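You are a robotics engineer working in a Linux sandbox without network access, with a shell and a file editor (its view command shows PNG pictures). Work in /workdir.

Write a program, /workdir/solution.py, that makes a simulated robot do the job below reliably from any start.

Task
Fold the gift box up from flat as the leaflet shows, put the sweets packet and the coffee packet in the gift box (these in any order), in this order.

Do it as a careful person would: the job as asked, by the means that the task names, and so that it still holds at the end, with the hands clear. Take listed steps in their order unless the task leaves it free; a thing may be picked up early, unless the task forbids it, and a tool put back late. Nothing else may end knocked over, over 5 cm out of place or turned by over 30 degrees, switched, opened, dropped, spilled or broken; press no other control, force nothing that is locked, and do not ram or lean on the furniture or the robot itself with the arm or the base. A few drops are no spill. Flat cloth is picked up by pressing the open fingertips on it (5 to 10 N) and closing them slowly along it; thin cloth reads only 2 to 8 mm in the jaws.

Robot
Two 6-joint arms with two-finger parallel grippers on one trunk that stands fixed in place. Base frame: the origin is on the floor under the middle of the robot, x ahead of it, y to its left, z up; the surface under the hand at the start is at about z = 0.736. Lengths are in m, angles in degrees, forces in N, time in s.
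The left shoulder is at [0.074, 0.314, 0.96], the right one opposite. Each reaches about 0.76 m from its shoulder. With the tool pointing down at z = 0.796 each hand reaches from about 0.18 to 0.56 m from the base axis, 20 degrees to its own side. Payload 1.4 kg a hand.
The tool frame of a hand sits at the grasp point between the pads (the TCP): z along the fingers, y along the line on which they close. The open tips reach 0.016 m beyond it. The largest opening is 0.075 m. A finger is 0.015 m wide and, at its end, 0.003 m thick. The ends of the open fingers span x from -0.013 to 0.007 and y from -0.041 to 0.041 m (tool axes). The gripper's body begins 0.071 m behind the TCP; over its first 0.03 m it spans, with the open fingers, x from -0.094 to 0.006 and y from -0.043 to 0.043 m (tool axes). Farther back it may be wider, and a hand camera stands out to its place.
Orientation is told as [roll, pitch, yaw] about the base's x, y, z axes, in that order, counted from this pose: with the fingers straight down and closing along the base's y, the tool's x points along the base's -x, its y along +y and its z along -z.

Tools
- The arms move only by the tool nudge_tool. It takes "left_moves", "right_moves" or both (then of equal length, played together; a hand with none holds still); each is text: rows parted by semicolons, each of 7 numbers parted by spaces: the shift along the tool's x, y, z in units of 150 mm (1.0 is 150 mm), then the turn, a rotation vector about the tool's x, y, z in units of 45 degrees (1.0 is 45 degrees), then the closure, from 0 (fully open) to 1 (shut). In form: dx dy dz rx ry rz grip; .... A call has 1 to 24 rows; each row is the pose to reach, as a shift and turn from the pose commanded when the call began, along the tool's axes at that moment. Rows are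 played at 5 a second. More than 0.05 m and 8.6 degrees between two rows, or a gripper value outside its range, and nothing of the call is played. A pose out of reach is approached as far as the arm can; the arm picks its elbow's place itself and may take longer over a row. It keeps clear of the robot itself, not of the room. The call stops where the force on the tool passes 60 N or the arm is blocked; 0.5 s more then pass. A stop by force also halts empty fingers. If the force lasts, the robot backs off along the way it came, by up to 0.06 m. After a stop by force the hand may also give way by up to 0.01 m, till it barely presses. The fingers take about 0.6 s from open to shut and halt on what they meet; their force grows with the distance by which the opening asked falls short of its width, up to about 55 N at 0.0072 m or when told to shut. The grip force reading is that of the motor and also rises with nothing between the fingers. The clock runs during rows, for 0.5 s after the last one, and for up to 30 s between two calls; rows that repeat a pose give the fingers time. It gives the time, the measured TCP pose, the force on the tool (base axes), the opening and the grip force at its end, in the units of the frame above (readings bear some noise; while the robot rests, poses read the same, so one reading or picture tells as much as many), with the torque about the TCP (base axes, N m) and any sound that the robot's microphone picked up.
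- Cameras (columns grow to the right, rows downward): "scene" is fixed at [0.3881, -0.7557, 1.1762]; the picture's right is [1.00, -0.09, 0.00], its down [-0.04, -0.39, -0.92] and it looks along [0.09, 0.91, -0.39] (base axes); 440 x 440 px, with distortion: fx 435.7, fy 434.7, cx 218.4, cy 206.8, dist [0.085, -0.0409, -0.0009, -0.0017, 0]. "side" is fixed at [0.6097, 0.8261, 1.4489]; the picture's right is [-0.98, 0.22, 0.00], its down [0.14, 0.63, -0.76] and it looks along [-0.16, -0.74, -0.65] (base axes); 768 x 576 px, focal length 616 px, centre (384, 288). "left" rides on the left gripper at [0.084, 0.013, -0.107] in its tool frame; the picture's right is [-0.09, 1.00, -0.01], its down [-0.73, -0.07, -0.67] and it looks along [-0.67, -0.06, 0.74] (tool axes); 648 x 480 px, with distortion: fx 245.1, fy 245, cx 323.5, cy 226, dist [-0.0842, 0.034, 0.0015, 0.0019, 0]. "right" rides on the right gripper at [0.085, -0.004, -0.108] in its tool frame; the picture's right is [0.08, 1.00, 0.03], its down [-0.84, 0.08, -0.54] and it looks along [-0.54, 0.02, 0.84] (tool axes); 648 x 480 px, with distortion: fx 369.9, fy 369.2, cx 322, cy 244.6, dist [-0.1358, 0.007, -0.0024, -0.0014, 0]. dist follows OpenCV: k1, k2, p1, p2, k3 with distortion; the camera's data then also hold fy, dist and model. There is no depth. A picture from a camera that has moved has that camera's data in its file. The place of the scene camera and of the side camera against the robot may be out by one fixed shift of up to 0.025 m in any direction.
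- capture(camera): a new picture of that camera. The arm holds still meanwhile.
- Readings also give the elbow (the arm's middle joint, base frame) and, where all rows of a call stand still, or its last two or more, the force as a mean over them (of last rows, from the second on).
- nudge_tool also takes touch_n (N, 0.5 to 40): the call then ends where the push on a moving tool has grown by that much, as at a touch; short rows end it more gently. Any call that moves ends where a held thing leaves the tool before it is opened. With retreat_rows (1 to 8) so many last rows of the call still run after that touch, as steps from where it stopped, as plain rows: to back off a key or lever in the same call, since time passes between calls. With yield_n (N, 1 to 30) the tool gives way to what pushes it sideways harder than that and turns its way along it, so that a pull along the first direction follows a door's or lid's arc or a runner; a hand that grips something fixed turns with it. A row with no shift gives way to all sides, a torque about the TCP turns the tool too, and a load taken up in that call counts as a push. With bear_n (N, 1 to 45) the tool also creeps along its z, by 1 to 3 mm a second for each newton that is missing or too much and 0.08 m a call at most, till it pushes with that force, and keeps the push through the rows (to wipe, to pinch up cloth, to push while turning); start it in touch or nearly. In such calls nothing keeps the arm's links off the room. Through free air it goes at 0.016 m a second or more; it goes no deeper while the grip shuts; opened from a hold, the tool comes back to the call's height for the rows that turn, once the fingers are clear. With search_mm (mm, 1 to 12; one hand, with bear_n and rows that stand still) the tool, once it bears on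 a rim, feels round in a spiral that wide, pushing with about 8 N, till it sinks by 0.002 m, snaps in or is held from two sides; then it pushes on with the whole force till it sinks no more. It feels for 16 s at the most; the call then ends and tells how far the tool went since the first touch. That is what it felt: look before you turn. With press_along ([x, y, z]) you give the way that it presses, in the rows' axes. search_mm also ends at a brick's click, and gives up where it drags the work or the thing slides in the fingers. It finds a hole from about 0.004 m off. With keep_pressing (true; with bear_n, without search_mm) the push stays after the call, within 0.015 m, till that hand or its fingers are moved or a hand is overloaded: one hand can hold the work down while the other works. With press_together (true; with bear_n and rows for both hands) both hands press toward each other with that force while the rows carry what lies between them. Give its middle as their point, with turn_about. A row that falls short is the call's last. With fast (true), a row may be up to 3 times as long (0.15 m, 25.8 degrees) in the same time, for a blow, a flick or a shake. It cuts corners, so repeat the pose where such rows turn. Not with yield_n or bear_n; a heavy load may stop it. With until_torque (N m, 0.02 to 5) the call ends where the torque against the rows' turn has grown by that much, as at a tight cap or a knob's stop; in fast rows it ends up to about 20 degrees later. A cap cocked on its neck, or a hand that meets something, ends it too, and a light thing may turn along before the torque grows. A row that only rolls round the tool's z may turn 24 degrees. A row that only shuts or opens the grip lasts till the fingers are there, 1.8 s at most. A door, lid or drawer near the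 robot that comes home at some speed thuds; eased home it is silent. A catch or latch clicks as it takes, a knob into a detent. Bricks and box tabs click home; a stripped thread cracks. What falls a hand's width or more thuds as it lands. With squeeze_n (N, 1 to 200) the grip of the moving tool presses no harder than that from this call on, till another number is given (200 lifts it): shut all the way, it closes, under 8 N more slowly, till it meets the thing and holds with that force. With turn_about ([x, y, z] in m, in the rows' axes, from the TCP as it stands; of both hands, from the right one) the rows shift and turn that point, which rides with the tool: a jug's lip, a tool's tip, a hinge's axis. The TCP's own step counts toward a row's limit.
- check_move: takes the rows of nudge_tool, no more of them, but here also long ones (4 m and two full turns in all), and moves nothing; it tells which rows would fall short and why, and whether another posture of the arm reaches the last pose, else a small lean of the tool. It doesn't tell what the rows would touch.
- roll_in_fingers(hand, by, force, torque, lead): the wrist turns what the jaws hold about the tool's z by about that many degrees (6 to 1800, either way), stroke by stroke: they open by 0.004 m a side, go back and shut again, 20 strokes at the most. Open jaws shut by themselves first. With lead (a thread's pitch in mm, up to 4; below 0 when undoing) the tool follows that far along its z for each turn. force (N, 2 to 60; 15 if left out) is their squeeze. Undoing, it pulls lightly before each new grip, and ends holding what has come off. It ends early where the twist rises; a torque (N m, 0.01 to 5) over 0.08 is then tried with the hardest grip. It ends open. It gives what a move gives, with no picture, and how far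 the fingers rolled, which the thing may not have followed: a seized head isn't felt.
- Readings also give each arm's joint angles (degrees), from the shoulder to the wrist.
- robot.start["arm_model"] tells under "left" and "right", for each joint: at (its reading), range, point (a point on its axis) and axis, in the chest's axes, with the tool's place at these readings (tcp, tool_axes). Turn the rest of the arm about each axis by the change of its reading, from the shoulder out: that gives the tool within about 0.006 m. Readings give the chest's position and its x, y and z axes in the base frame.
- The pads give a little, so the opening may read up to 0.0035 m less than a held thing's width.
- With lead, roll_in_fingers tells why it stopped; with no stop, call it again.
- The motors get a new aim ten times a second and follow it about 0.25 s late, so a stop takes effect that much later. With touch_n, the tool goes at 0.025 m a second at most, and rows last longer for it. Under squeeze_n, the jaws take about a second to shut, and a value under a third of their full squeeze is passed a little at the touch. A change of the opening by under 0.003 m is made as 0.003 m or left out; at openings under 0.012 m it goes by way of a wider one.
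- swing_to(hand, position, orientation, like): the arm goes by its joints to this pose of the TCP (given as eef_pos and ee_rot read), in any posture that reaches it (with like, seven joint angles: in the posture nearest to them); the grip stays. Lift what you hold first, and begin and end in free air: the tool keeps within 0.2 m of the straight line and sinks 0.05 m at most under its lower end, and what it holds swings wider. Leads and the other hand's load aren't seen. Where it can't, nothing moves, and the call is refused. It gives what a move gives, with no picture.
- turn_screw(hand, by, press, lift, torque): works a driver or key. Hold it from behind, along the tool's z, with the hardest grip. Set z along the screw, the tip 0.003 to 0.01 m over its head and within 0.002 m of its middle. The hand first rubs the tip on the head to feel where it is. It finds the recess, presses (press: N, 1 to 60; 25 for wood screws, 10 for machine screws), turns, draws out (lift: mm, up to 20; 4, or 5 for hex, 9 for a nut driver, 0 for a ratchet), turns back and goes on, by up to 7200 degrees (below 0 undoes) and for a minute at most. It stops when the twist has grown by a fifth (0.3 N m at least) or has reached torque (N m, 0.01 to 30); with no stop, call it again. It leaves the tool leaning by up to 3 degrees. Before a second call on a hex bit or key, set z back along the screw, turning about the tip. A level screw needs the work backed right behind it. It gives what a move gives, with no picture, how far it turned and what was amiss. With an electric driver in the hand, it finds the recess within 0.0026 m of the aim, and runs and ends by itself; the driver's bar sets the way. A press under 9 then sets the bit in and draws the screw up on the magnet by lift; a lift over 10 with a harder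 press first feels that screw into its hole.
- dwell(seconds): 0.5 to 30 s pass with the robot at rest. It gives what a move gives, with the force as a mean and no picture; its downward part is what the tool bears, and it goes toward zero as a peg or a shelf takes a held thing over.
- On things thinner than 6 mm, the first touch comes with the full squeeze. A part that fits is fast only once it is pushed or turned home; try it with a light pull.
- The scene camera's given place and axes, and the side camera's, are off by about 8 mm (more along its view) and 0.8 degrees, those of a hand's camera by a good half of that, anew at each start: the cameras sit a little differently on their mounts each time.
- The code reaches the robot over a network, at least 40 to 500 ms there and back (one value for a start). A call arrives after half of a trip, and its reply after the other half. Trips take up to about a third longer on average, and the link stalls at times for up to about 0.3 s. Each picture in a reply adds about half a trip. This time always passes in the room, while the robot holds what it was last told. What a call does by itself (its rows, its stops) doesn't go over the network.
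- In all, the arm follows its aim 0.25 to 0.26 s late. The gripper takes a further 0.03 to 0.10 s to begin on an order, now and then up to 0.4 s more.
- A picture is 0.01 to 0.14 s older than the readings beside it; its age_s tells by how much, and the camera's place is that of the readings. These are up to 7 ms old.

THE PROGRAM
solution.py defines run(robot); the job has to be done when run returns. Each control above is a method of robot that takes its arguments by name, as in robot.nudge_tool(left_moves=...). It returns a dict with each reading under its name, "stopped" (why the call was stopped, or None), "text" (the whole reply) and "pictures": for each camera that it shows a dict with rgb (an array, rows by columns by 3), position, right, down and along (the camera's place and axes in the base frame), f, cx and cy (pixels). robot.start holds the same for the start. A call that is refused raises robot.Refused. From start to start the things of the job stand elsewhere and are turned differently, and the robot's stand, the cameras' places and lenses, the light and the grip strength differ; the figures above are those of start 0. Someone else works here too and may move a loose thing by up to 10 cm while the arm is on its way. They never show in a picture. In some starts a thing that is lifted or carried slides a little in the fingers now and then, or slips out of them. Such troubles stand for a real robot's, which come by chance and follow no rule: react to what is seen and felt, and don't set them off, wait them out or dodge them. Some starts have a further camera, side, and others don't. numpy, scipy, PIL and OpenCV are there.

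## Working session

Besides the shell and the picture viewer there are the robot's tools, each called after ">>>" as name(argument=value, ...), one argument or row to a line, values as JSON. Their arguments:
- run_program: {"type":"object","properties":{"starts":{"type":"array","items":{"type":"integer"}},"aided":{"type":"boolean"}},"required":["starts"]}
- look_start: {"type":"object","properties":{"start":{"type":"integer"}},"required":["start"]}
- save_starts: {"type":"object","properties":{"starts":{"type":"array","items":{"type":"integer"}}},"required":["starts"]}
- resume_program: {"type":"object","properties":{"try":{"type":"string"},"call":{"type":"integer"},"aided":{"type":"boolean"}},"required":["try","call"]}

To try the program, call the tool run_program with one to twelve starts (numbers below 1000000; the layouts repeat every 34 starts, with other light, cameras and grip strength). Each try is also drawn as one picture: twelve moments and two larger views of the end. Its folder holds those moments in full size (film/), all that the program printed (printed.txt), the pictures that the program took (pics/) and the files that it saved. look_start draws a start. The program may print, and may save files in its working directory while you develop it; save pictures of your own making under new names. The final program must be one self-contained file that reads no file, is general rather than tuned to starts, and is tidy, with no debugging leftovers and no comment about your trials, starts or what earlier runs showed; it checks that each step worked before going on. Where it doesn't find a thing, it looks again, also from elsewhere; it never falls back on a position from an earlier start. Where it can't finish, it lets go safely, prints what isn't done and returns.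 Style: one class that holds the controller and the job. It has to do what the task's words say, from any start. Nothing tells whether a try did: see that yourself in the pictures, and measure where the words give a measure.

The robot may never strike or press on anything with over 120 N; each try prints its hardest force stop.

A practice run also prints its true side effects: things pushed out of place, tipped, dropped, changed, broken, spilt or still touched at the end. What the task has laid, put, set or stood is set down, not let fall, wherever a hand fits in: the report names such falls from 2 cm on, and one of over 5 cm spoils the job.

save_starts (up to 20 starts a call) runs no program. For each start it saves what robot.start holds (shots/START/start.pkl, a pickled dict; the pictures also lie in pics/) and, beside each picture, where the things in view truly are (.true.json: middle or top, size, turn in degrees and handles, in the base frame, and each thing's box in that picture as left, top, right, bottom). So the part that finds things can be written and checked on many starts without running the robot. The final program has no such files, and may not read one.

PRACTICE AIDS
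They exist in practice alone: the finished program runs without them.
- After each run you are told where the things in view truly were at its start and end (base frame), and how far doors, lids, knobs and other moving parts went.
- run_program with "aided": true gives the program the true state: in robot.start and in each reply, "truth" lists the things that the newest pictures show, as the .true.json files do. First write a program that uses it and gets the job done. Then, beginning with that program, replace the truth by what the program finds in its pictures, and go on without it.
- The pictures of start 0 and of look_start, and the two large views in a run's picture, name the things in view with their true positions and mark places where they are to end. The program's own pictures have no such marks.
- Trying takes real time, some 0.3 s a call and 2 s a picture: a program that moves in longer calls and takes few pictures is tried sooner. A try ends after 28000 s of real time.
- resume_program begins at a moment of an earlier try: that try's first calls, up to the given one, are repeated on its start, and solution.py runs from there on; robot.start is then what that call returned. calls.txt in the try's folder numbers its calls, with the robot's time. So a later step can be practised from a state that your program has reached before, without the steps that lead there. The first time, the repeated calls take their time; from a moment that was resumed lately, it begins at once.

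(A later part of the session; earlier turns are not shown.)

```bash
cd /workdir && cat dev/lib.py && cat dev/lab.py
```

```text
import numpy as np, cv2, json, pickle, os
from scipy.spatial.transform import Rotation as Rot
R0=np.diag([-1.,1,-1])
A=np.array
def rpy2R(r): return Rot.from_euler('xyz',r,degrees=True).as_matrix()@R0
def R2rpy(R): return Rot.from_matrix(R@R0).as_euler('xyz',degrees=True)
def rot(ax,deg):
    ax=A(ax,float); return Rot.from_rotvec(ax/np.linalg.norm(ax)*np.radians(deg)).as_matrix()
def T(p,R):
    M=np.eye(4); M[:3,:3]=R; M[:3,3]=p; return M
def inv(M): return T(-M[:3,:3].T@M[:3,3],M[:3,:3].T)
def rv(R): return Rot.from_matrix(R).as_rotvec()
def lerp(a,b,t): return T(a[:3,3]+(b[:3,3]-a[:3,3])*t, a[:3,:3]@Rot.from_rotvec(rv(a[:3,:3].T@b[:3,:3])*t).as_matrix())
def expm(w):
    return cv2.Rodrigues(A(w,float))[0]
class Kin:
    def __init__(s,m,chest=(0,0,0.96)):
        k=[0,1,3,4,5,6]
        s.at=np.radians(A(m['at'])[k]); s.rng=np.radians(A(m['range'])[k]); s.pt=A(m['point'])[k]+A(chest); s.ax=A(m['axis'])[k]
        s.ax/=np.linalg.norm(s.ax,axis=1)[:,None]
        u,_,vt=np.linalg.svd(A(m['tool_axes']).T); s.T0=T(A(m['tcp'])+A(chest),u@vt)
    def fk(s,q,full=False):
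        M=np.eye(4); P=[];X=[]
        for i in range(6):
            P.append(M[:3,:3]@s.pt[i]+M[:3,3]); X.append(M[:3,:3]@s.ax[i])
            R=expm(s.ax[i]*(q[i]-s.at[i])); M=M@T(s.pt[i]-R@s.pt[i],R)
        M=M@s.T0
        if not full: return M
        P=A(P);X=A(X)
        return M,np.vstack([np.cross(X,M[:3,3]-P).T,X.T]),P
    def ik(s,M,q=None,it=30,margin=0.0):
        lo,hi=s.rng[:,0]+margin,s.rng[:,1]-margin; lo=lo.copy(); lo[2]=max(lo[2],0.25*(margin>0))
        q=np.clip(s.at if q is None else q,lo,hi); W=A([1,1,1,.05,.05,.05])
        for _ in range(it):
            C,J,_=s.fk(q,True)
            e=np.r_[M[:3,3]-C[:3,3],rv(M[:3,:3]@C[:3,:3].T)]*W; J=J*W[:,None]
            if np.linalg.norm(e)<1e-5: break
            free=np.ones(6,bool)
            for _ in range(3):
                Jf=J*free; d=np.linalg.solve(Jf.T@Jf+(2e-6+0.05*np.linalg.norm(e)**1.5)*np.eye(6),Jf.T@e)
                bad=((q<=lo+1e-9)&(d<0))|((q>=hi-1e-9)&(d>0))
                if not (bad&free).any(): break
                free&=~bad
            if np.abs(d).max()<1e-5: break
            q=np.clip(q+d*min(1,0.4/np.abs(d).max()),lo,hi)
        return q,np.linalg.norm(e)
HANDS=('left','right')
class Bot:
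    def __init__(s,robot,state=None):
        s.robot=robot; s.r=robot.start; s.f=open('log.txt','a'); s.n=0; s.tiles=[]; s.rec=[]
        s.cmd={h:s.meas(h) for h in HANDS}; s.grip={h:(0. if s.r[h+'_width']>0.07 else 1.) for h in HANDS}
        if 'arm_model' in s.r: s.kin={h:Kin(s.r['arm_model'][h],s.r['chest position']) for h in HANDS}
        s.th={}; s.upd(s.r)
    def log(s,*a): print(*a,file=s.f); s.f.flush()
    def upd(s,r):
        if 'left_eef_pos' in r: s.r=r
        for t in r.get('truth',[]): s.th[t['name'].replace('gift box ','')]=t
        for l in r['text'].split('\n'):
            if not l.startswith(('left_','right_','chest','time','left joints','right joints','taken','stops so far')): s.log('   !!',l[:300])
    def meas(s,h): return T(s.r[h+'_eef_pos'],rpy2R(s.r[h+'_ee_rot']))
    def q(s,h): return np.radians(A(s.r[h+'_joint angles'])[[0,1,3,4,5,6]])
    def box(s):
        t=s.th['gift box']; y=t['yaw']
        y=(y+180)%180   # u to the left
        return T([t['centre'][0],t['centre'][1],t['foot_top_z'][0]],rot([0,0,1],y-90))
    def angles(s):
        ab=lambda n:''.join(w[0] for w in n.split()).upper()
        return ' '.join(f"{ab(n)}={t['now']:.0f}" for n,t in sorted(s.th.items()) if 'now' in t and abs(t['now'])>=1)
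    def status(s,tag,hs=HANDS):
        b=s.th.get('gift box',{})
        s.log(f"[{tag}] t={s.r['time']} box",b.get('centre'),b.get('yaw'),b.get('tilt'),s.angles())
        for h in hs:
            M=s.meas(h); s.log('    ',h[0],'p',np.round(M[:3,3],4),'cmd-meas mm',np.round((s.cmd[h]-M)[:3,3]*1e3,1),'deg',np.round(np.degrees(rv(s.cmd[h][:3,:3]@M[:3,:3].T)),1),'F',s.r[h+'_force'],'w',s.r[h+'_width'])
    def snap(s,tag,cams=('side',)):
        for c in cams:
            r=s.robot.capture(camera=c); s.upd(r); p=r['pictures'][c]
            s.rec.append(dict(tag=tag,cam=c,pic=p,r={k:v for k,v in s.r.items() if k not in('pictures','text')},cmd={h:s.cmd[h].copy() for h in HANDS},th=dict(s.th)))
        pickle.dump(s.rec,open('rec.pkl','wb'))
        return p
    def path(s,left=None,right=None,step=0.02,dstep=7,hold=0,**kw):
        """lists of (pose, grip) key frames, equal length"""
        K={h:k for h,k in zip(HANDS,(left,right)) if k is not None}
        n=max(len(k) for k in K.values()); rows={h:[] for h in K}; cur={h:(s.cmd[h],s.grip[h]) for h in K}
        for i in range(n):
            nx={}
            for h,k in K.items():
                e=k[min(i,len(k)-1)]
                nx[h]=e if isinstance(e,tuple) else (e,cur[h][1])
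            m=max(max(np.linalg.norm((nx[h][0]-cur[h][0])[:3,3])/step,np.degrees(np.linalg.norm(rv(cur[h][0][:3,:3].T@nx[h][0][:3,:3])))/dstep) for h in K)
            m=max(1,int(np.ceil(m-1e-6)))
            for j in range(1,m+1):
                for h in K: rows[h].append((lerp(cur[h][0],nx[h][0],j/m),cur[h][1]+(nx[h][1]-cur[h][1])*j/m))
            cur=nx
        for h in K: rows[h]+=[rows[h][-1]]*hold
        N=len(next(iter(rows.values())))
        for i in range(0,N,24):
            a={}
            for h in K:
                I=inv(s.cmd[h]); t=[]
                for M,g in rows[h][i:i+24]:
                    D=I@M; t.append(' '.join(f'{x:.5f}' for x in [*(D[:3,3]/0.15),*(np.degrees(rv(D[:3,:3]))/45),min(1,max(0,g))]))
                a[h+'_moves']='; '.join(t)
            r=s.robot.nudge_tool(**a,**kw); s.upd(r)
            for h in K: s.cmd[h],s.grip[h]=rows[h][i:i+24][-1]
            if r['stopped']:
                s.log('   STOP',r['stopped'])
                for h in K: s.cmd[h]=s.meas(h)
                return r
        return r
    def swing(s,h,M):
        r=s.robot.swing_to(hand=h,position=[float(x) for x in M[:3,3]],orientation=[float(x) for x in R2rpy(M[:3,:3])]); s.upd(r); s.cmd[h]=M.copy()
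TIP=A([0,0,0.016])
def tool(tip,R,off=TIP): return T(A(tip)-R@off,R)
def ori(yaw,pitch=0,roll=0):
    """yaw about vertical; pitch>0 points the fingers toward the body side (-x tool); roll about the tool's x"""
    return rot([0,0,1],yaw)@rot([0,1,0],-pitch)@rot([1,0,0],roll)@R0
from ctl import *
import copy
from coll import gap
from scipy.optimize import least_squares
Ry=lambda a:rot([0,1,0],a); Rx=lambda a:rot([1,0,0],a); Rz=lambda a:rot([0,0,1],a)
SG={'left':1,'right':-1}
KJ=A([80,80,80,20,10,10.])
Z3=np.zeros(3)
def pad(sg,w=0.075): return A([0,sg*w/2,0.016])
class Key:
    def __init__(s,M,g=None,F=None,at=None): s.M=M; s.g=g; s.F=Z3 if F is None else A(F,float); s.at=TIP if at is None else at
class Lab(Ctl):
    KEEP=('cmd','grip','dq','X','bias','qc','qt','th','key','qf','names','step','z0','B')
    def __init__(s,robot):
        s.key={}; s.qf={h:np.zeros(6) for h in HANDS}; s.names={}; s.step=0; s.fresh=set(); s.z0=None
        super().__init__(robot)
        if robot.start['time']>0.05:
            s.states=[e for e in pickle.load(open('/workdir/tmp/state.pkl','rb')) if e['time']<=s.r['time']+0.05]
        if s.z0 is None: s.z0=Ctl.box(s)[2,3]
        s.look()
    def keep(s,mark=None):
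        s.states.append(dict(time=s.r['time'],mark=mark,d=copy.deepcopy({k:getattr(s,k,None) for k in s.KEEP}))); pickle.dump(s.states,open('state.pkl','wb'))
    def upd(s,r):
        super().upd(r)
        if 'truth' in r: s.fresh={t['name'].replace('gift box ','') for t in r['truth']}
    def box(s):
        t=s.th['gift box']; y=t['yaw']%180
        for a,c in(('left outer wall','right outer wall'),):
            if a in s.fresh and c in s.fresh:
                d=A(s.th[a]['pivot'])-s.th[c]['pivot']; y2=np.degrees(np.arctan2(d[1],d[0]))%180
                if abs(y2-y)<0.8: y=y2
        return T([t['centre'][0],t['centre'][1],s.z0],rot([0,0,1],y-90))
    def look(s): s.B=s.box()
    def code(s,n):
        if n not in s.names:
            p=tf(inv(s.box()),A(s.th[n]['pivot'])); x='NF'[int(p[0]>0)]; y='RL'[int(p[1]>0)]
            s.names[n]=y+x.lower() if 'ear' in n else y+'o' if 'outer' in n else y+'t' if 'top' in n else y+'i' if 'inner' in n else x
        return s.names[n]
    def ang(s): return {s.code(n):t['now'] for n,t in s.th.items() if 'now' in t}
    def angles(s):
        a={s.code(n):f"{t['now']:.0f}"+('' if n in s.fresh else '?') for n,t in s.th.items() if 'now' in t}; g=lambda *k:','.join(a.get(i,'-') for i in k)
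        return f"W[{g('N','F')}] L[{g('Ln','Lf')}|{g('Lo','Lt','Li')}] R[{g('Rn','Rf')}|{g('Ro','Rt','Ri')}]"
    def K(s,p,R,g=None,F=None,at=TIP):
        """tip point `at` to p (mm, box frame), R and force F in the box frame"""
        RB=s.B[:3,:3]; return Key(tool(tf(s.B,A(p,float)/1e3),RB@R,at),g,None if F is None else RB@A(F,float),at)
    def mv(s,left=None,right=None,step=0.025,dstep=6,fstep=4,hold=0,learn=False,**kw):
        K={h:(k if isinstance(k,list) else [k]) for h,k in zip(HANDS,(left,right)) if k is not None}
        n=max(len(k) for k in K.values()); rows={h:[] for h in K}
        cur={h:Key(s.goal(h),s.grip[h],*((s.key[h].F,s.key[h].at) if h in s.key else ())) for h in K}
        worst=(0.002,); q0={h:s.qm(h) for h in K}; ref={h:q0[h]+s.qf[h] for h in K}; off={h:np.clip(s.qc[h]-ref[h]-s.bias[h],OM,OP) for h in K}; q={h:s.qt[h] for h in K}
        for i in range(n):
            nx={h:copy.copy(k[min(i,len(k)-1)]) for h,k in K.items()}
            for h in K:
                if nx[h].g is None: nx[h].g=cur[h].g
            m=max(max(np.linalg.norm((nx[h].M-cur[h].M)[:3,3])/step,np.degrees(np.linalg.norm(rv(cur[h].M[:3,:3].T@nx[h].M[:3,:3])))/dstep,np.linalg.norm(nx[h].F-cur[h].F)/fstep) for h in K)
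            m=max(1,int(np.ceil(m-1e-6)))
            for j in range(1,m+1):
                for h in K:
                    t=j/m; kin=s.kin[h]; qq,e=kin.ik(lerp(cur[h].M,nx[h].M,t),q[h]+s.dq[h],margin=0.05); q[h]=qq-s.dq[h]
                    if e>worst[0]: worst=(round(e,4),h,np.degrees(qq).round(0))
                    if e>0.02: raise RuntimeError(f'unreachable {h} {np.degrees(qq).round()}')
                    M,J,_=kin.fk(q[h],True); W=lambda k:np.r_[k.F,np.cross(M[:3,:3]@k.at,k.F)]
                    s.qf[h]=J.T@(W(cur[h])*(1-t)+W(nx[h])*t)/KJ; a=q[h]+s.qf[h]
                    d=a-ref[h]; mv=np.abs(d)>np.radians(0.08); off[h]=np.where(mv,np.where(d>0,OP,OM),off[h]); ref[h]=np.where(mv,a,ref[h])
                    qc=np.clip(a+off[h]+s.bias[h],kin.rng[:,0]+0.01,kin.rng[:,1]-0.01)
                    rows[h].append((kin.fk(qc),cur[h].g+(nx[h].g-cur[h].g)*t))
            cur=nx
        if len(worst)>1: s.log('   ik short',*worst)
        G=[gap({h:((rows[h][i][0],rows[h][i][1],q[h]) if h in K else (s.cmd[h],s.grip[h],s.qc[h])) for h in HANDS},full=True) for i in (-1,)]
        if G[0][0]<0.015: s.log('   gap',round(G[0][0]*1e3),[int(i) for i in G[0][1]])
        r=s.path(**rows,step=0.048,dstep=8.3,hold=hold,**kw)
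        for h in K:
            qm=s.qm(h); s.key[h]=cur[h]
            if r['stopped'] or s.short:
                s.qt[h]=qm; s.qc[h]=qm+s.bias[h]+off[h]*0.7; s.cmd[h]=s.kin[h].fk(s.qc[h]); s.key.pop(h); s.qf[h]*=0
            else:
                s.qt[h]=q[h]; s.qc[h]=s.kin[h].ik(s.cmd[h],q[h])[0]
                if learn: s.bias[h]+=np.where(np.abs(qm-q0[h])>np.radians(0.3),0.7*np.clip(q[h]-qm,-0.03,0.03),0)
        s.keep()
        if s.short: raise RuntimeError('short')
        return r
    def solve(s,h,M):
        kin=s.kin[h]; o=None
        for q6 in (None,-1.5,0,1.5):
            q0=s.qt[h].copy() if q6 is None else np.r_[np.radians([-SG[h]*25,50,50,30,90]),q6]; q,e=kin.ik(M,q0,it=60,margin=0.05)
            if o is None or e<o[1]-2e-4: o=(q,e)
            if e<2e-4: break
        return o
    def to(s,left=None,right=None,**kw):
        """transit: straight in position, by the joints in orientation"""
        K={h:k for h,k in zip(HANDS,(left,right)) if k is not None}; P={}; n=6
        for h,k in K.items():
            q1=s.solve(h,k.M)[0]; q0=s.qt[h]+s.dq[h]; p0=tf(s.goal(h),TIP); p1=tf(k.M,TIP)
            P[h]=[Key(tool(p0+(p1-p0)*t,s.kin[h].fk(q0+(q1-q0)*t)[:3,:3]),k.g) for t in np.arange(1,n)/n]+[k]
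        return s.mv(**P,step=0.04,dstep=8,**kw)
    def same(s,h,**k):
        o=copy.copy(s.key[h]); o.__dict__.update(k); return o
    def rise(s,h,dz=0.06,g=None): return Key(T([0,0,dz],np.eye(3))@s.goal(h),g)
    def st(s,tag,*hs):
        b=s.th['gift box']; B=s.box(); o=f"[{tag}] {s.r['time']:.0f}s ({b['centre'][0]},{b['centre'][1]},{b['yaw']%180:.0f}"+(f" tilt{b['tilt']}" if b['tilt'] else '')+f") {s.angles()}"
        I=lambda v:np.round(v).astype(int).tolist()
        for h in hs:
            M=s.true(h); at=s.key[h].at if h in s.key else TIP; f=lambda M:tf(inv(B),tf(M,at))*1e3
            o+=f" |{h[0]} {I(f(M))} lag{I(f(s.goal(h))-f(M))} F{I(s.r[h+'_force'])} w{s.r[h+'_width']*1e3:.0f}".replace(', ',',')
        s.log(o)
    def dq_log(s,h): s.log('   dq',np.degrees(s.qm(h)-s.qt[h]).round(1),'qf',np.degrees(s.qf[h]).round(1))
    def calib(s,h):
        sg=SG[h]; S0=s.robot.start; X0=inv(T(S0[h+'_eef_pos'],rpy2R(S0[h+'_ee_rot'])))@camT(S0['pictures'][h]); V=[]; kin=s.kin[h]; se=lambda x:T(x[:3],expm(x[3:]))
        for p,R in(((-20,sg*30,120),ori(0)),((-60,sg*20,70),ori(-sg*90,20)),((40,sg*70,100),ori(-sg*80,5)),((-40,sg*130,60),Rx(-sg*30)@ori(0)),((-30,sg*60,90),ori(sg*30,5))):
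            s.mv(**{h:s.K(p,R)},step=0.04,dstep=8,hold=3); p=s.snap('v',[h]); s.rec.pop(); o=fit_flat(p,inv(camT(p))@s.B)
            if o is not None: V.append((kin.ik(camT(p)@inv(X0),s.q(h))[0],o[0],find_tips(p,inv(X0)),p))
        def err(x,v): Mt=s.B@inv(v[1])@inv(X0@se(x[6:])); Mm=kin.fk(v[0]+x[:6]); return np.r_[tf(Mt,TIP)-tf(Mm,TIP),rv(Mt[:3,:3]@Mm[:3,:3].T)]
        def res(x):
            o=[x/([.035]*6+[.004]*3+[.008]*3)]
            for v in V:
                o.append(err(x,v)/([.0015]*3+[.007]*3))
                if v[2] is not None: o.append((proj(v[3],tf(inv(X0@se(x[6:])),A([APEX*[1,-1,1],APEX])))[0]-v[2]).ravel()/3)
            return np.concatenate(o)
        x=least_squares(res,np.zeros(12),loss='soft_l1').x; s.dq[h]=x[:6]; s.X[h]=X0@se(x[6:])
        s.log('cal',h,np.degrees(x[:6]).round(1),(x[6:9]*1e3).round(1),'res',[round(np.linalg.norm(err(x,v)[:3])*1e3,1) for v in V]); s.keep()
    def run(s,steps,last=None):
        while s.step<len(steps):
            f=steps[s.step]; s.log('==',s.step,f.__name__); s.look(); f(s); s.step+=1; s.keep(s.step)
            if last is not None and s.step>last: break
sin=lambda a:np.sin(np.radians(a)); cos=lambda a:np.cos(np.radians(a)); tan=lambda a:np.tan(np.radians(a))
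FV=A([(6,0,16),(-6,0,16),(6,3.3,16),(-6,3.3,16),(6,0,-24),(6,9,-24),(-45,0,-24),(-45,10,-24),(-94,2,-48),(-94,20,-48),(6,0,-60),(6,14,-60),(-94,20,-70)])
def hull(w): return np.vstack([(FV+[0,w/2,0])*[1,s,1] for s in(-1,1)])
def low(R,w): return ((hull(w)-[0,0,16])@R.T)[:,2].min()
def up(k,dz,**kw):
    o=copy.copy(k); o.M=T([0,0,dz/1e3],np.eye(3))@k.M; o.__dict__.update(kw); return o
```

```bash
cd /workdir && cat dev/steps.py && cat solution.py
```

```text
from lab import *
def cal(b):
    b.swing('right',PARK['right']); b.calib('left'); b.swing('left',T([0.3,0.38,0.9],ori(0))); b.calib('right'); b.snap('',['scene']); b.rec.pop()
def drag(b):
    R=ori(0)
    b.mv(right=b.K((0,0,15),R),learn=True); b.mv(right=b.K((0,0,3),R,F=(0,0,-8)),step=0.006)
    b.B[:2,3]=0.39,0; b.mv(right=b.K((0,0,3),R,F=(0,3,-8)),step=0.01); b.mv(right=[b.K((0,0,3),R),b.K((0,0,60),R)]); b.st('dragged')
def SR(b,sx,top,y=-20,h='right',N=12,hold=15,log=False):
    b.look(); R=ori(90); f=pad(-sx); R1=Ry(sx*2.5)@R; m=lambda k,**kw:b.mv(**{h:k},**kw); e=66.5+58.5*np.cos(np.radians(b.ang()['NF'[sx>0]]))
    b.to(**{h:b.K((sx*(e+6),y,55),R1,0,at=f)}); m(b.K((sx*(e+5),y,10),R1,at=f),step=0.01,learn=True)
    m(b.K((sx*(e-32.5),y,1.5),R1,F=(0,0,-28)),step=0.006,fstep=6); b.st('down',h)
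    m(b.same(h,g=0.4),hold=5,squeeze_n=N); w=b.r[h+'_width']; b.st('sq',h)
    key=lambda a:b.K((sx*(e+1-w*1e3),y,3),Ry(-sx*a)@R,F=(0,0,-22),at=pad(sx,w))
    if log:
        for a in range(0,top+1,8): m(key(a),dstep=2); b.st(f'roll{a}',h)
        m(b.same(h),hold=hold)
    else: m([key(a) for a in np.linspace(0,top,top//3+1)],hold=hold)
    b.st('roll',h)
    m(key(top*0.3),dstep=5); m(b.same(h,g=0),hold=2); m(b.rise(h,0.05)); b.st('rel')
def cracks(b):
    SR(b,-1,28); SR(b,1,28)
def aside(b,name='sweets packet',h='left',to=(0.33,0.43)):
    t=b.th[name]; y=(t['yaw']+SG[h]*40+90)%180-90-SG[h]*40; c=A(t['centre']); R=ori(y); k=Key(tool(c+[0,0,-0.003],R),0)
    b.mv(**{h:[up(k,70),k]},step=0.02); b.mv(**{h:up(k,0,g=1)},hold=5,squeeze_n=12); k2=Key(tool([*to,c[2]],R),1); b.mv(**{h:k2}); b.mv(**{h:up(k2,0,g=0)},hold=3); b.mv(**{h:up(k2,90,g=0)})
def wallkey(b,h,sx,y,th,D,beta,g=None,w=None,F=None,out=0,z=None,pitch=20):
    sy=SG[h]; Rw=lambda t:Ry(sx*(90-t)); m=max(0,90-beta-th); R=Rw(th+m)@ori(-sy*90,pitch)
    if w is None: w=3/cos(m)+D*tan(m)
    p=A([sx*66.5,y,1.5])+Rw(th)@A([sx*1.5,0,58.5])+Rw(th+m)@A([-sx*(w/2-out),0,-D])
    if z is not None: d=Rw(th+m)[:,2]; p=p+d*(z-p[2]-low(R,w))/d[2]
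    return b.K(p,R,g,F)
def wedge(b,h,sx,beta=8):
    b.look(); a=b.ang()['NF'[sx>0]]; D=min(30,(58.5*sin(a)-2)/cos(beta)); m=lambda k,**kw:b.mv(**{h:k},**kw); y=SG[h]*75
    W=lambda t:D*tan(90-beta-t)+3/cos(90-beta-t); wo=min(75,W(a)+24); k=lambda th,**kw:wallkey(b,h,sx,y,th,D,beta,**kw); o=lambda z,out=7,**kw:k(a,w=wo,out=out,z=z,**kw)
    b.to(**{h:up(o(0),70,g=1-wo/75)}); m(o(10),step=0.012,learn=True); m([o(1),o(1,-4)],step=0.005,hold=2); b.st('down',h); b.look()
    m(k(a,g=1,z=1),hold=4,squeeze_n=30); b.st('sq',h)
    t=np.arange(a,90-beta,0.25); u=np.cumsum(np.maximum(-np.gradient(W(t))/2,0.25/4)); ts=np.interp(np.arange(1,u[-1]+1),u,t)
    for c in np.array_split(ts,3): m([k(t) for t in c]); b.st(f'{c[-1]:.0f}',h)
    if b.r[h+'_width']<0.001: m(b.rise(h,0.03,g=0)); return False
    m([k(t,F=(0,0,-5)) for t in np.linspace(90-beta,114,7)],hold=12,squeeze_n=60); b.st('100',h); b.look()
    return True
def over(b,h,sx,top=162,y=50):
    b.look(); m=lambda k,**kw:b.mv(**{h:k},**kw); sy=SG[h]; a=b.ang()['NF'[sx>0]]; R=ori(-sy*90,20)
    def k(t,f=4,o=0):
        x,z=(58.5*cos(t)+7,40) if t<90 else (42*cos(t)+5*sin(t),42*sin(t)-1.5*cos(t)); f*=np.clip((t-70)/50,0,1)
        return b.K((sx*(66.5+x+o),sy*y,1.5+z),R,1,(-sx*f*sin(t),0,f*cos(t)))
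    b.to(**{h:up(k(a,0,12),50)}); m(k(a,0,12),learn=True)
    m([k(t) for t in np.linspace(a,top,14)],hold=20); b.st('top',*HANDS); b.snap('top',['scene'])
    m([k(t,1) for t in np.linspace(top,80,7)[1:]]+[k(80,0,8),up(k(80,0,8),50)]); b.st('rel')
def ear(b,h,sx):
    b.look(); sy=SG[h]; th=max(75,b.ang()['NF'[sx>0]]); Rw=Ry(sx*(90-th)); R=ori(-sy*90,22)
    k=lambda te,F=None:b.K(A([sx*66.5,sy*104.8,1.5])+Rw@Rz(sy*sx*te)@A([sx*(5+8*abs(sin(te))),sy*40,38]),R,1,F)
    b.to(**{h:up(k(-25),50)}); b.mv(**{h:k(-25)},learn=True); b.mv(**{h:[k(t) for t in range(-15,156,10)]},hold=18); b.st('ear',*HANDS); b.snap('ear',['scene'])
    b.mv(**{h:[k(t) for t in range(145,55,-15)]+[up(k(60),60)]}); b.st('rel')
def wall(b,sx):
    if not wedge(b,'right',sx):
        SR(b,sx,28,y=-60); assert wedge(b,'right',sx)
def hold(b,h,sx,y=75,t=86,beta=8):
    b.look(); a=b.ang()['NF'[sx>0]]; D=26; k=lambda t,**kw:wallkey(b,h,sx,SG[h]*y,t,D,beta,**kw); m=lambda k,**kw:b.mv(**{h:k},**kw)
    W=lambda t:D*tan(max(0,90-beta-t))+3; wo=W(a)+32; o=k(a,w=wo,out=14)
    b.to(**{h:up(o,55,g=1-wo/75)}); m(o,learn=True); m(k(a,g=1),hold=4,squeeze_n=50)
    m([k(u) for u in np.linspace(a,t,int(abs(t-a)/4)+2)]); b.st('pinched',h)
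    B=b.B; b.B=T([0.39,0,b.z0],np.eye(3)); m(k(t),step=0.015,learn=True); m(k(t,F=(0,0,-8)),hold=1); b.st('hold',h)
def free(b,h):
    b.mv(**{h:b.same(h,g=0.5,F=Z3)},hold=2); b.mv(**{h:b.rise(h,0.06)})
def ears(b,sx):
    for h,o in(HANDS,HANDS[::-1]):
        b.to(**{h:b.K((0,SG[h]*150,110),ori(-SG[h]*90,22))}); hold(b,o,sx); ear(b,h,sx); free(b,o)
    b.st('done'); b.snap('rel',['scene'])
def near(b): wall(b,-1); free(b,'right'); b.st('near')
def far(b): wall(b,1); free(b,'right'); b.st('far')
def overs(b):
    for sx,h,o in((-1,'left','right'),(1,'right','left')):
        b.to(**{h:b.K((0,SG[h]*150,110),ori(-SG[h]*90,22))}); hold(b,o,-sx,y=50,t=84 if sx<0 else 86); over(b,h,sx); free(b,o); b.st('free')
def ears1(b): ears(b,-1)
def ears2(b): ears(b,1)
def flap(a,t,s,o=1.5):
    """point s along the inner wall, o off its back; outer angle a, total top bend t -> (u,z)"""
    d=lambda x:A([cos(x),sin(x)]); return A([108.3,1.5])+58*d(a)+6.7*d(a+t/2)+s*d(a+t)+o*d(a+t-90)
def end(b,h,sx=1):
    sy=SG[h]; o=HANDS[h=='left']; m=lambda k,**kw:b.mv(**{h:k},**kw); R=lambda l:Rx(-sy*l)@ori(0); X=20*sx
    k=lambda u,z,l,w=0,F=None,at=None:b.K((X,sy*u,z),R(l),1-w/75,F,at=pad(sy,w/1e3) if at is None else at)
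    b.look(); b.to(**{h:k(290,90,55)}); hold(b,o,sx,y=50,t=89); b.look()
    g=b.key[o]; b.mv(**{o:up(g,35,F=Z3),h:k(255,12,55)},learn=True); b.st('lift',*HANDS); b.snap('lift',['scene'])
    m(k(215,6,55),step=0.012); b.st('under',h)
    g=wallkey(b,o,sx,SG[o]*50,89,26,8,w=3,g=1,F=(0,0,-12))
    b.mv(**{o:g,h:k(205,28,55)},step=0.008); b.st('set',*HANDS); b.look(); b.snap('set',['scene'])
    m([k(190,42,55),k(170,48,55)],step=0.008); b.st('170',h); m(k(140,45,55),step=0.008); b.st('140',h); m(k(108,42,55,F=(0,-sy*3,0)),step=0.008,hold=15); b.st('108',*HANDS); b.snap('up',['scene'])
    def r(t,f=2.5):
        u,z=flap(90,t,38,3); l=np.interp(t,(0,90,130),(45,25,0)); w=max(0,(118-u)/cos(l)); return k(u,z,l,w,F=(0,-sy*f*cos(t),-f*sin(t)),at=pad(-sy,w/1e3))
    m([k(118,60,50),k(120,95,45)],step=0.01); b.st('high',h)
    for t0,t1 in((0,80),(85,110),(115,135)):
        m([r(t) for t in np.arange(t0,t1+1,5)],hold=5); b.st(f'roll{t1}',h); b.snap('roll',['scene'])
    m([k(115,24,0,40),k(114,9,0,35,F=(0,0,-3))],step=0.004,hold=2); b.st('deep',h); m(k(110,9,0,0),hold=6,squeeze_n=200); b.st('pinch',h); m(b.same(h),hold=8,squeeze_n=6); b.st('soft',h); m(k(108,6,0,0,F=(0,0,-15)),hold=5); b.st('down',h); b.snap('pinch',['scene'])
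    m(k(120,15,0,30),hold=2); m(b.rise(h,0.09)); free(b,o); b.st('rel'); b.snap('rel',['scene'])
def end1(b): end(b,'right')
def end2(b): end(b,'left',1)
STEPS=[cal,drag,cracks,aside,near,far,overs,ears1,ears2,end1,end2]
def probe(b):
    h='right'; sy=-1; m=lambda k,**kw:b.mv(**{h:k},**kw)
    b.to(left=b.K((0,280,150),ori(0)))
    b.to(right=b.K((0,-75,75),ori(-70),0)); m(b.K((0,-70,25),ori(-70),0),hold=3); b.snap('in',['right']); m(b.K((0,-75,85),ori(-70),0))
    R=ori(90); k=lambda z,f=0:b.K((0,sy*105,z),R,0.3,(0,0,-f))
    b.to(right=k(85)); m(k(68),learn=True); b.st('above',h)
    for f in(5,10,20,30,42): m(k(62,f),hold=3); b.st(f'f{f}',h)
    m(k(85)); b.st('off')
    b.to(right=b.K((0,-75,75),ori(-70),0)); m(b.K((0,-70,25),ori(-70),0),hold=3); b.snap('in',['right'])
STEPS.append(probe)
def reroll(b,h,X=20):
    sy=SG[h]; m=lambda k,**kw:b.mv(**{h:k},**kw); R=lambda l:Rx(-sy*l)@ori(0); b.look()
    k=lambda u,z,l,w=0,F=None,at=None:b.K((X,sy*u,z),R(l),1-w/75,F,at=pad(sy,w/1e3) if at is None else at)
    def r(t,f=2.5):
        u,z=flap(90,t,38,3); l=np.interp(t,(0,90,130),(45,25,0)); w=max(0,(116-u)/cos(l)); return k(u,z,l,w,F=(0,-sy*f*cos(t),-f*sin(t)),at=pad(-sy,w/1e3))
    b.to(**{h:k(150,120,20)}); m([k(185,100,45,60),k(175,32,45,60)]); m([k(140,32,45,60),k(112,40,40,60)],step=0.01); b.st('up',h)
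    m([r(t) for t in np.arange(90,136,5)]); m([k(115,24,0,40),k(114,14,0,35,F=(0,0,-3))],step=0.004,hold=2); b.st('deep',h)
    return k,m
def prep(b):
    b.mv(right=b.rise('right',0.08)); hold(b,'right',1,y=60,t=90); reroll(b,'left')
def exp(b):
    h='left'; sy=1; X=20; m=lambda k,**kw:b.mv(**{h:k},**kw); R=lambda l:Rx(-sy*l)@ori(0)
    k=lambda u,z,l,w=0,F=None,at=None:b.K((X,sy*u,z),R(l),1-w/75,F,at=pad(sy,w/1e3) if at is None else at)
    for N in(6,10,15,20):
        m(k(105,18,0,0),hold=12,squeeze_n=N); b.st(f'sq{N}',h); b.log(b.r[h+'_grasp_force'])
    for f in(10,20,30,40):
        m(k(105,16,0,0,F=(0,0,-f)),hold=3); b.st(f'f{f}',h)
    m(k(105,14,0,0,F=(0,0,-2)),fstep=10); m([b.same(h,g=1-w/75) for w in np.linspace(5,16,22)]); b.st('slow',h); m(b.same(h,g=0.6),hold=3); b.st('open',h)
STEPS+=[prep,exp]
import sys; sys.path.insert(0,'/workdir/dev')
from steps import *
def run(robot):
    Lab(robot).run(STEPS)
```

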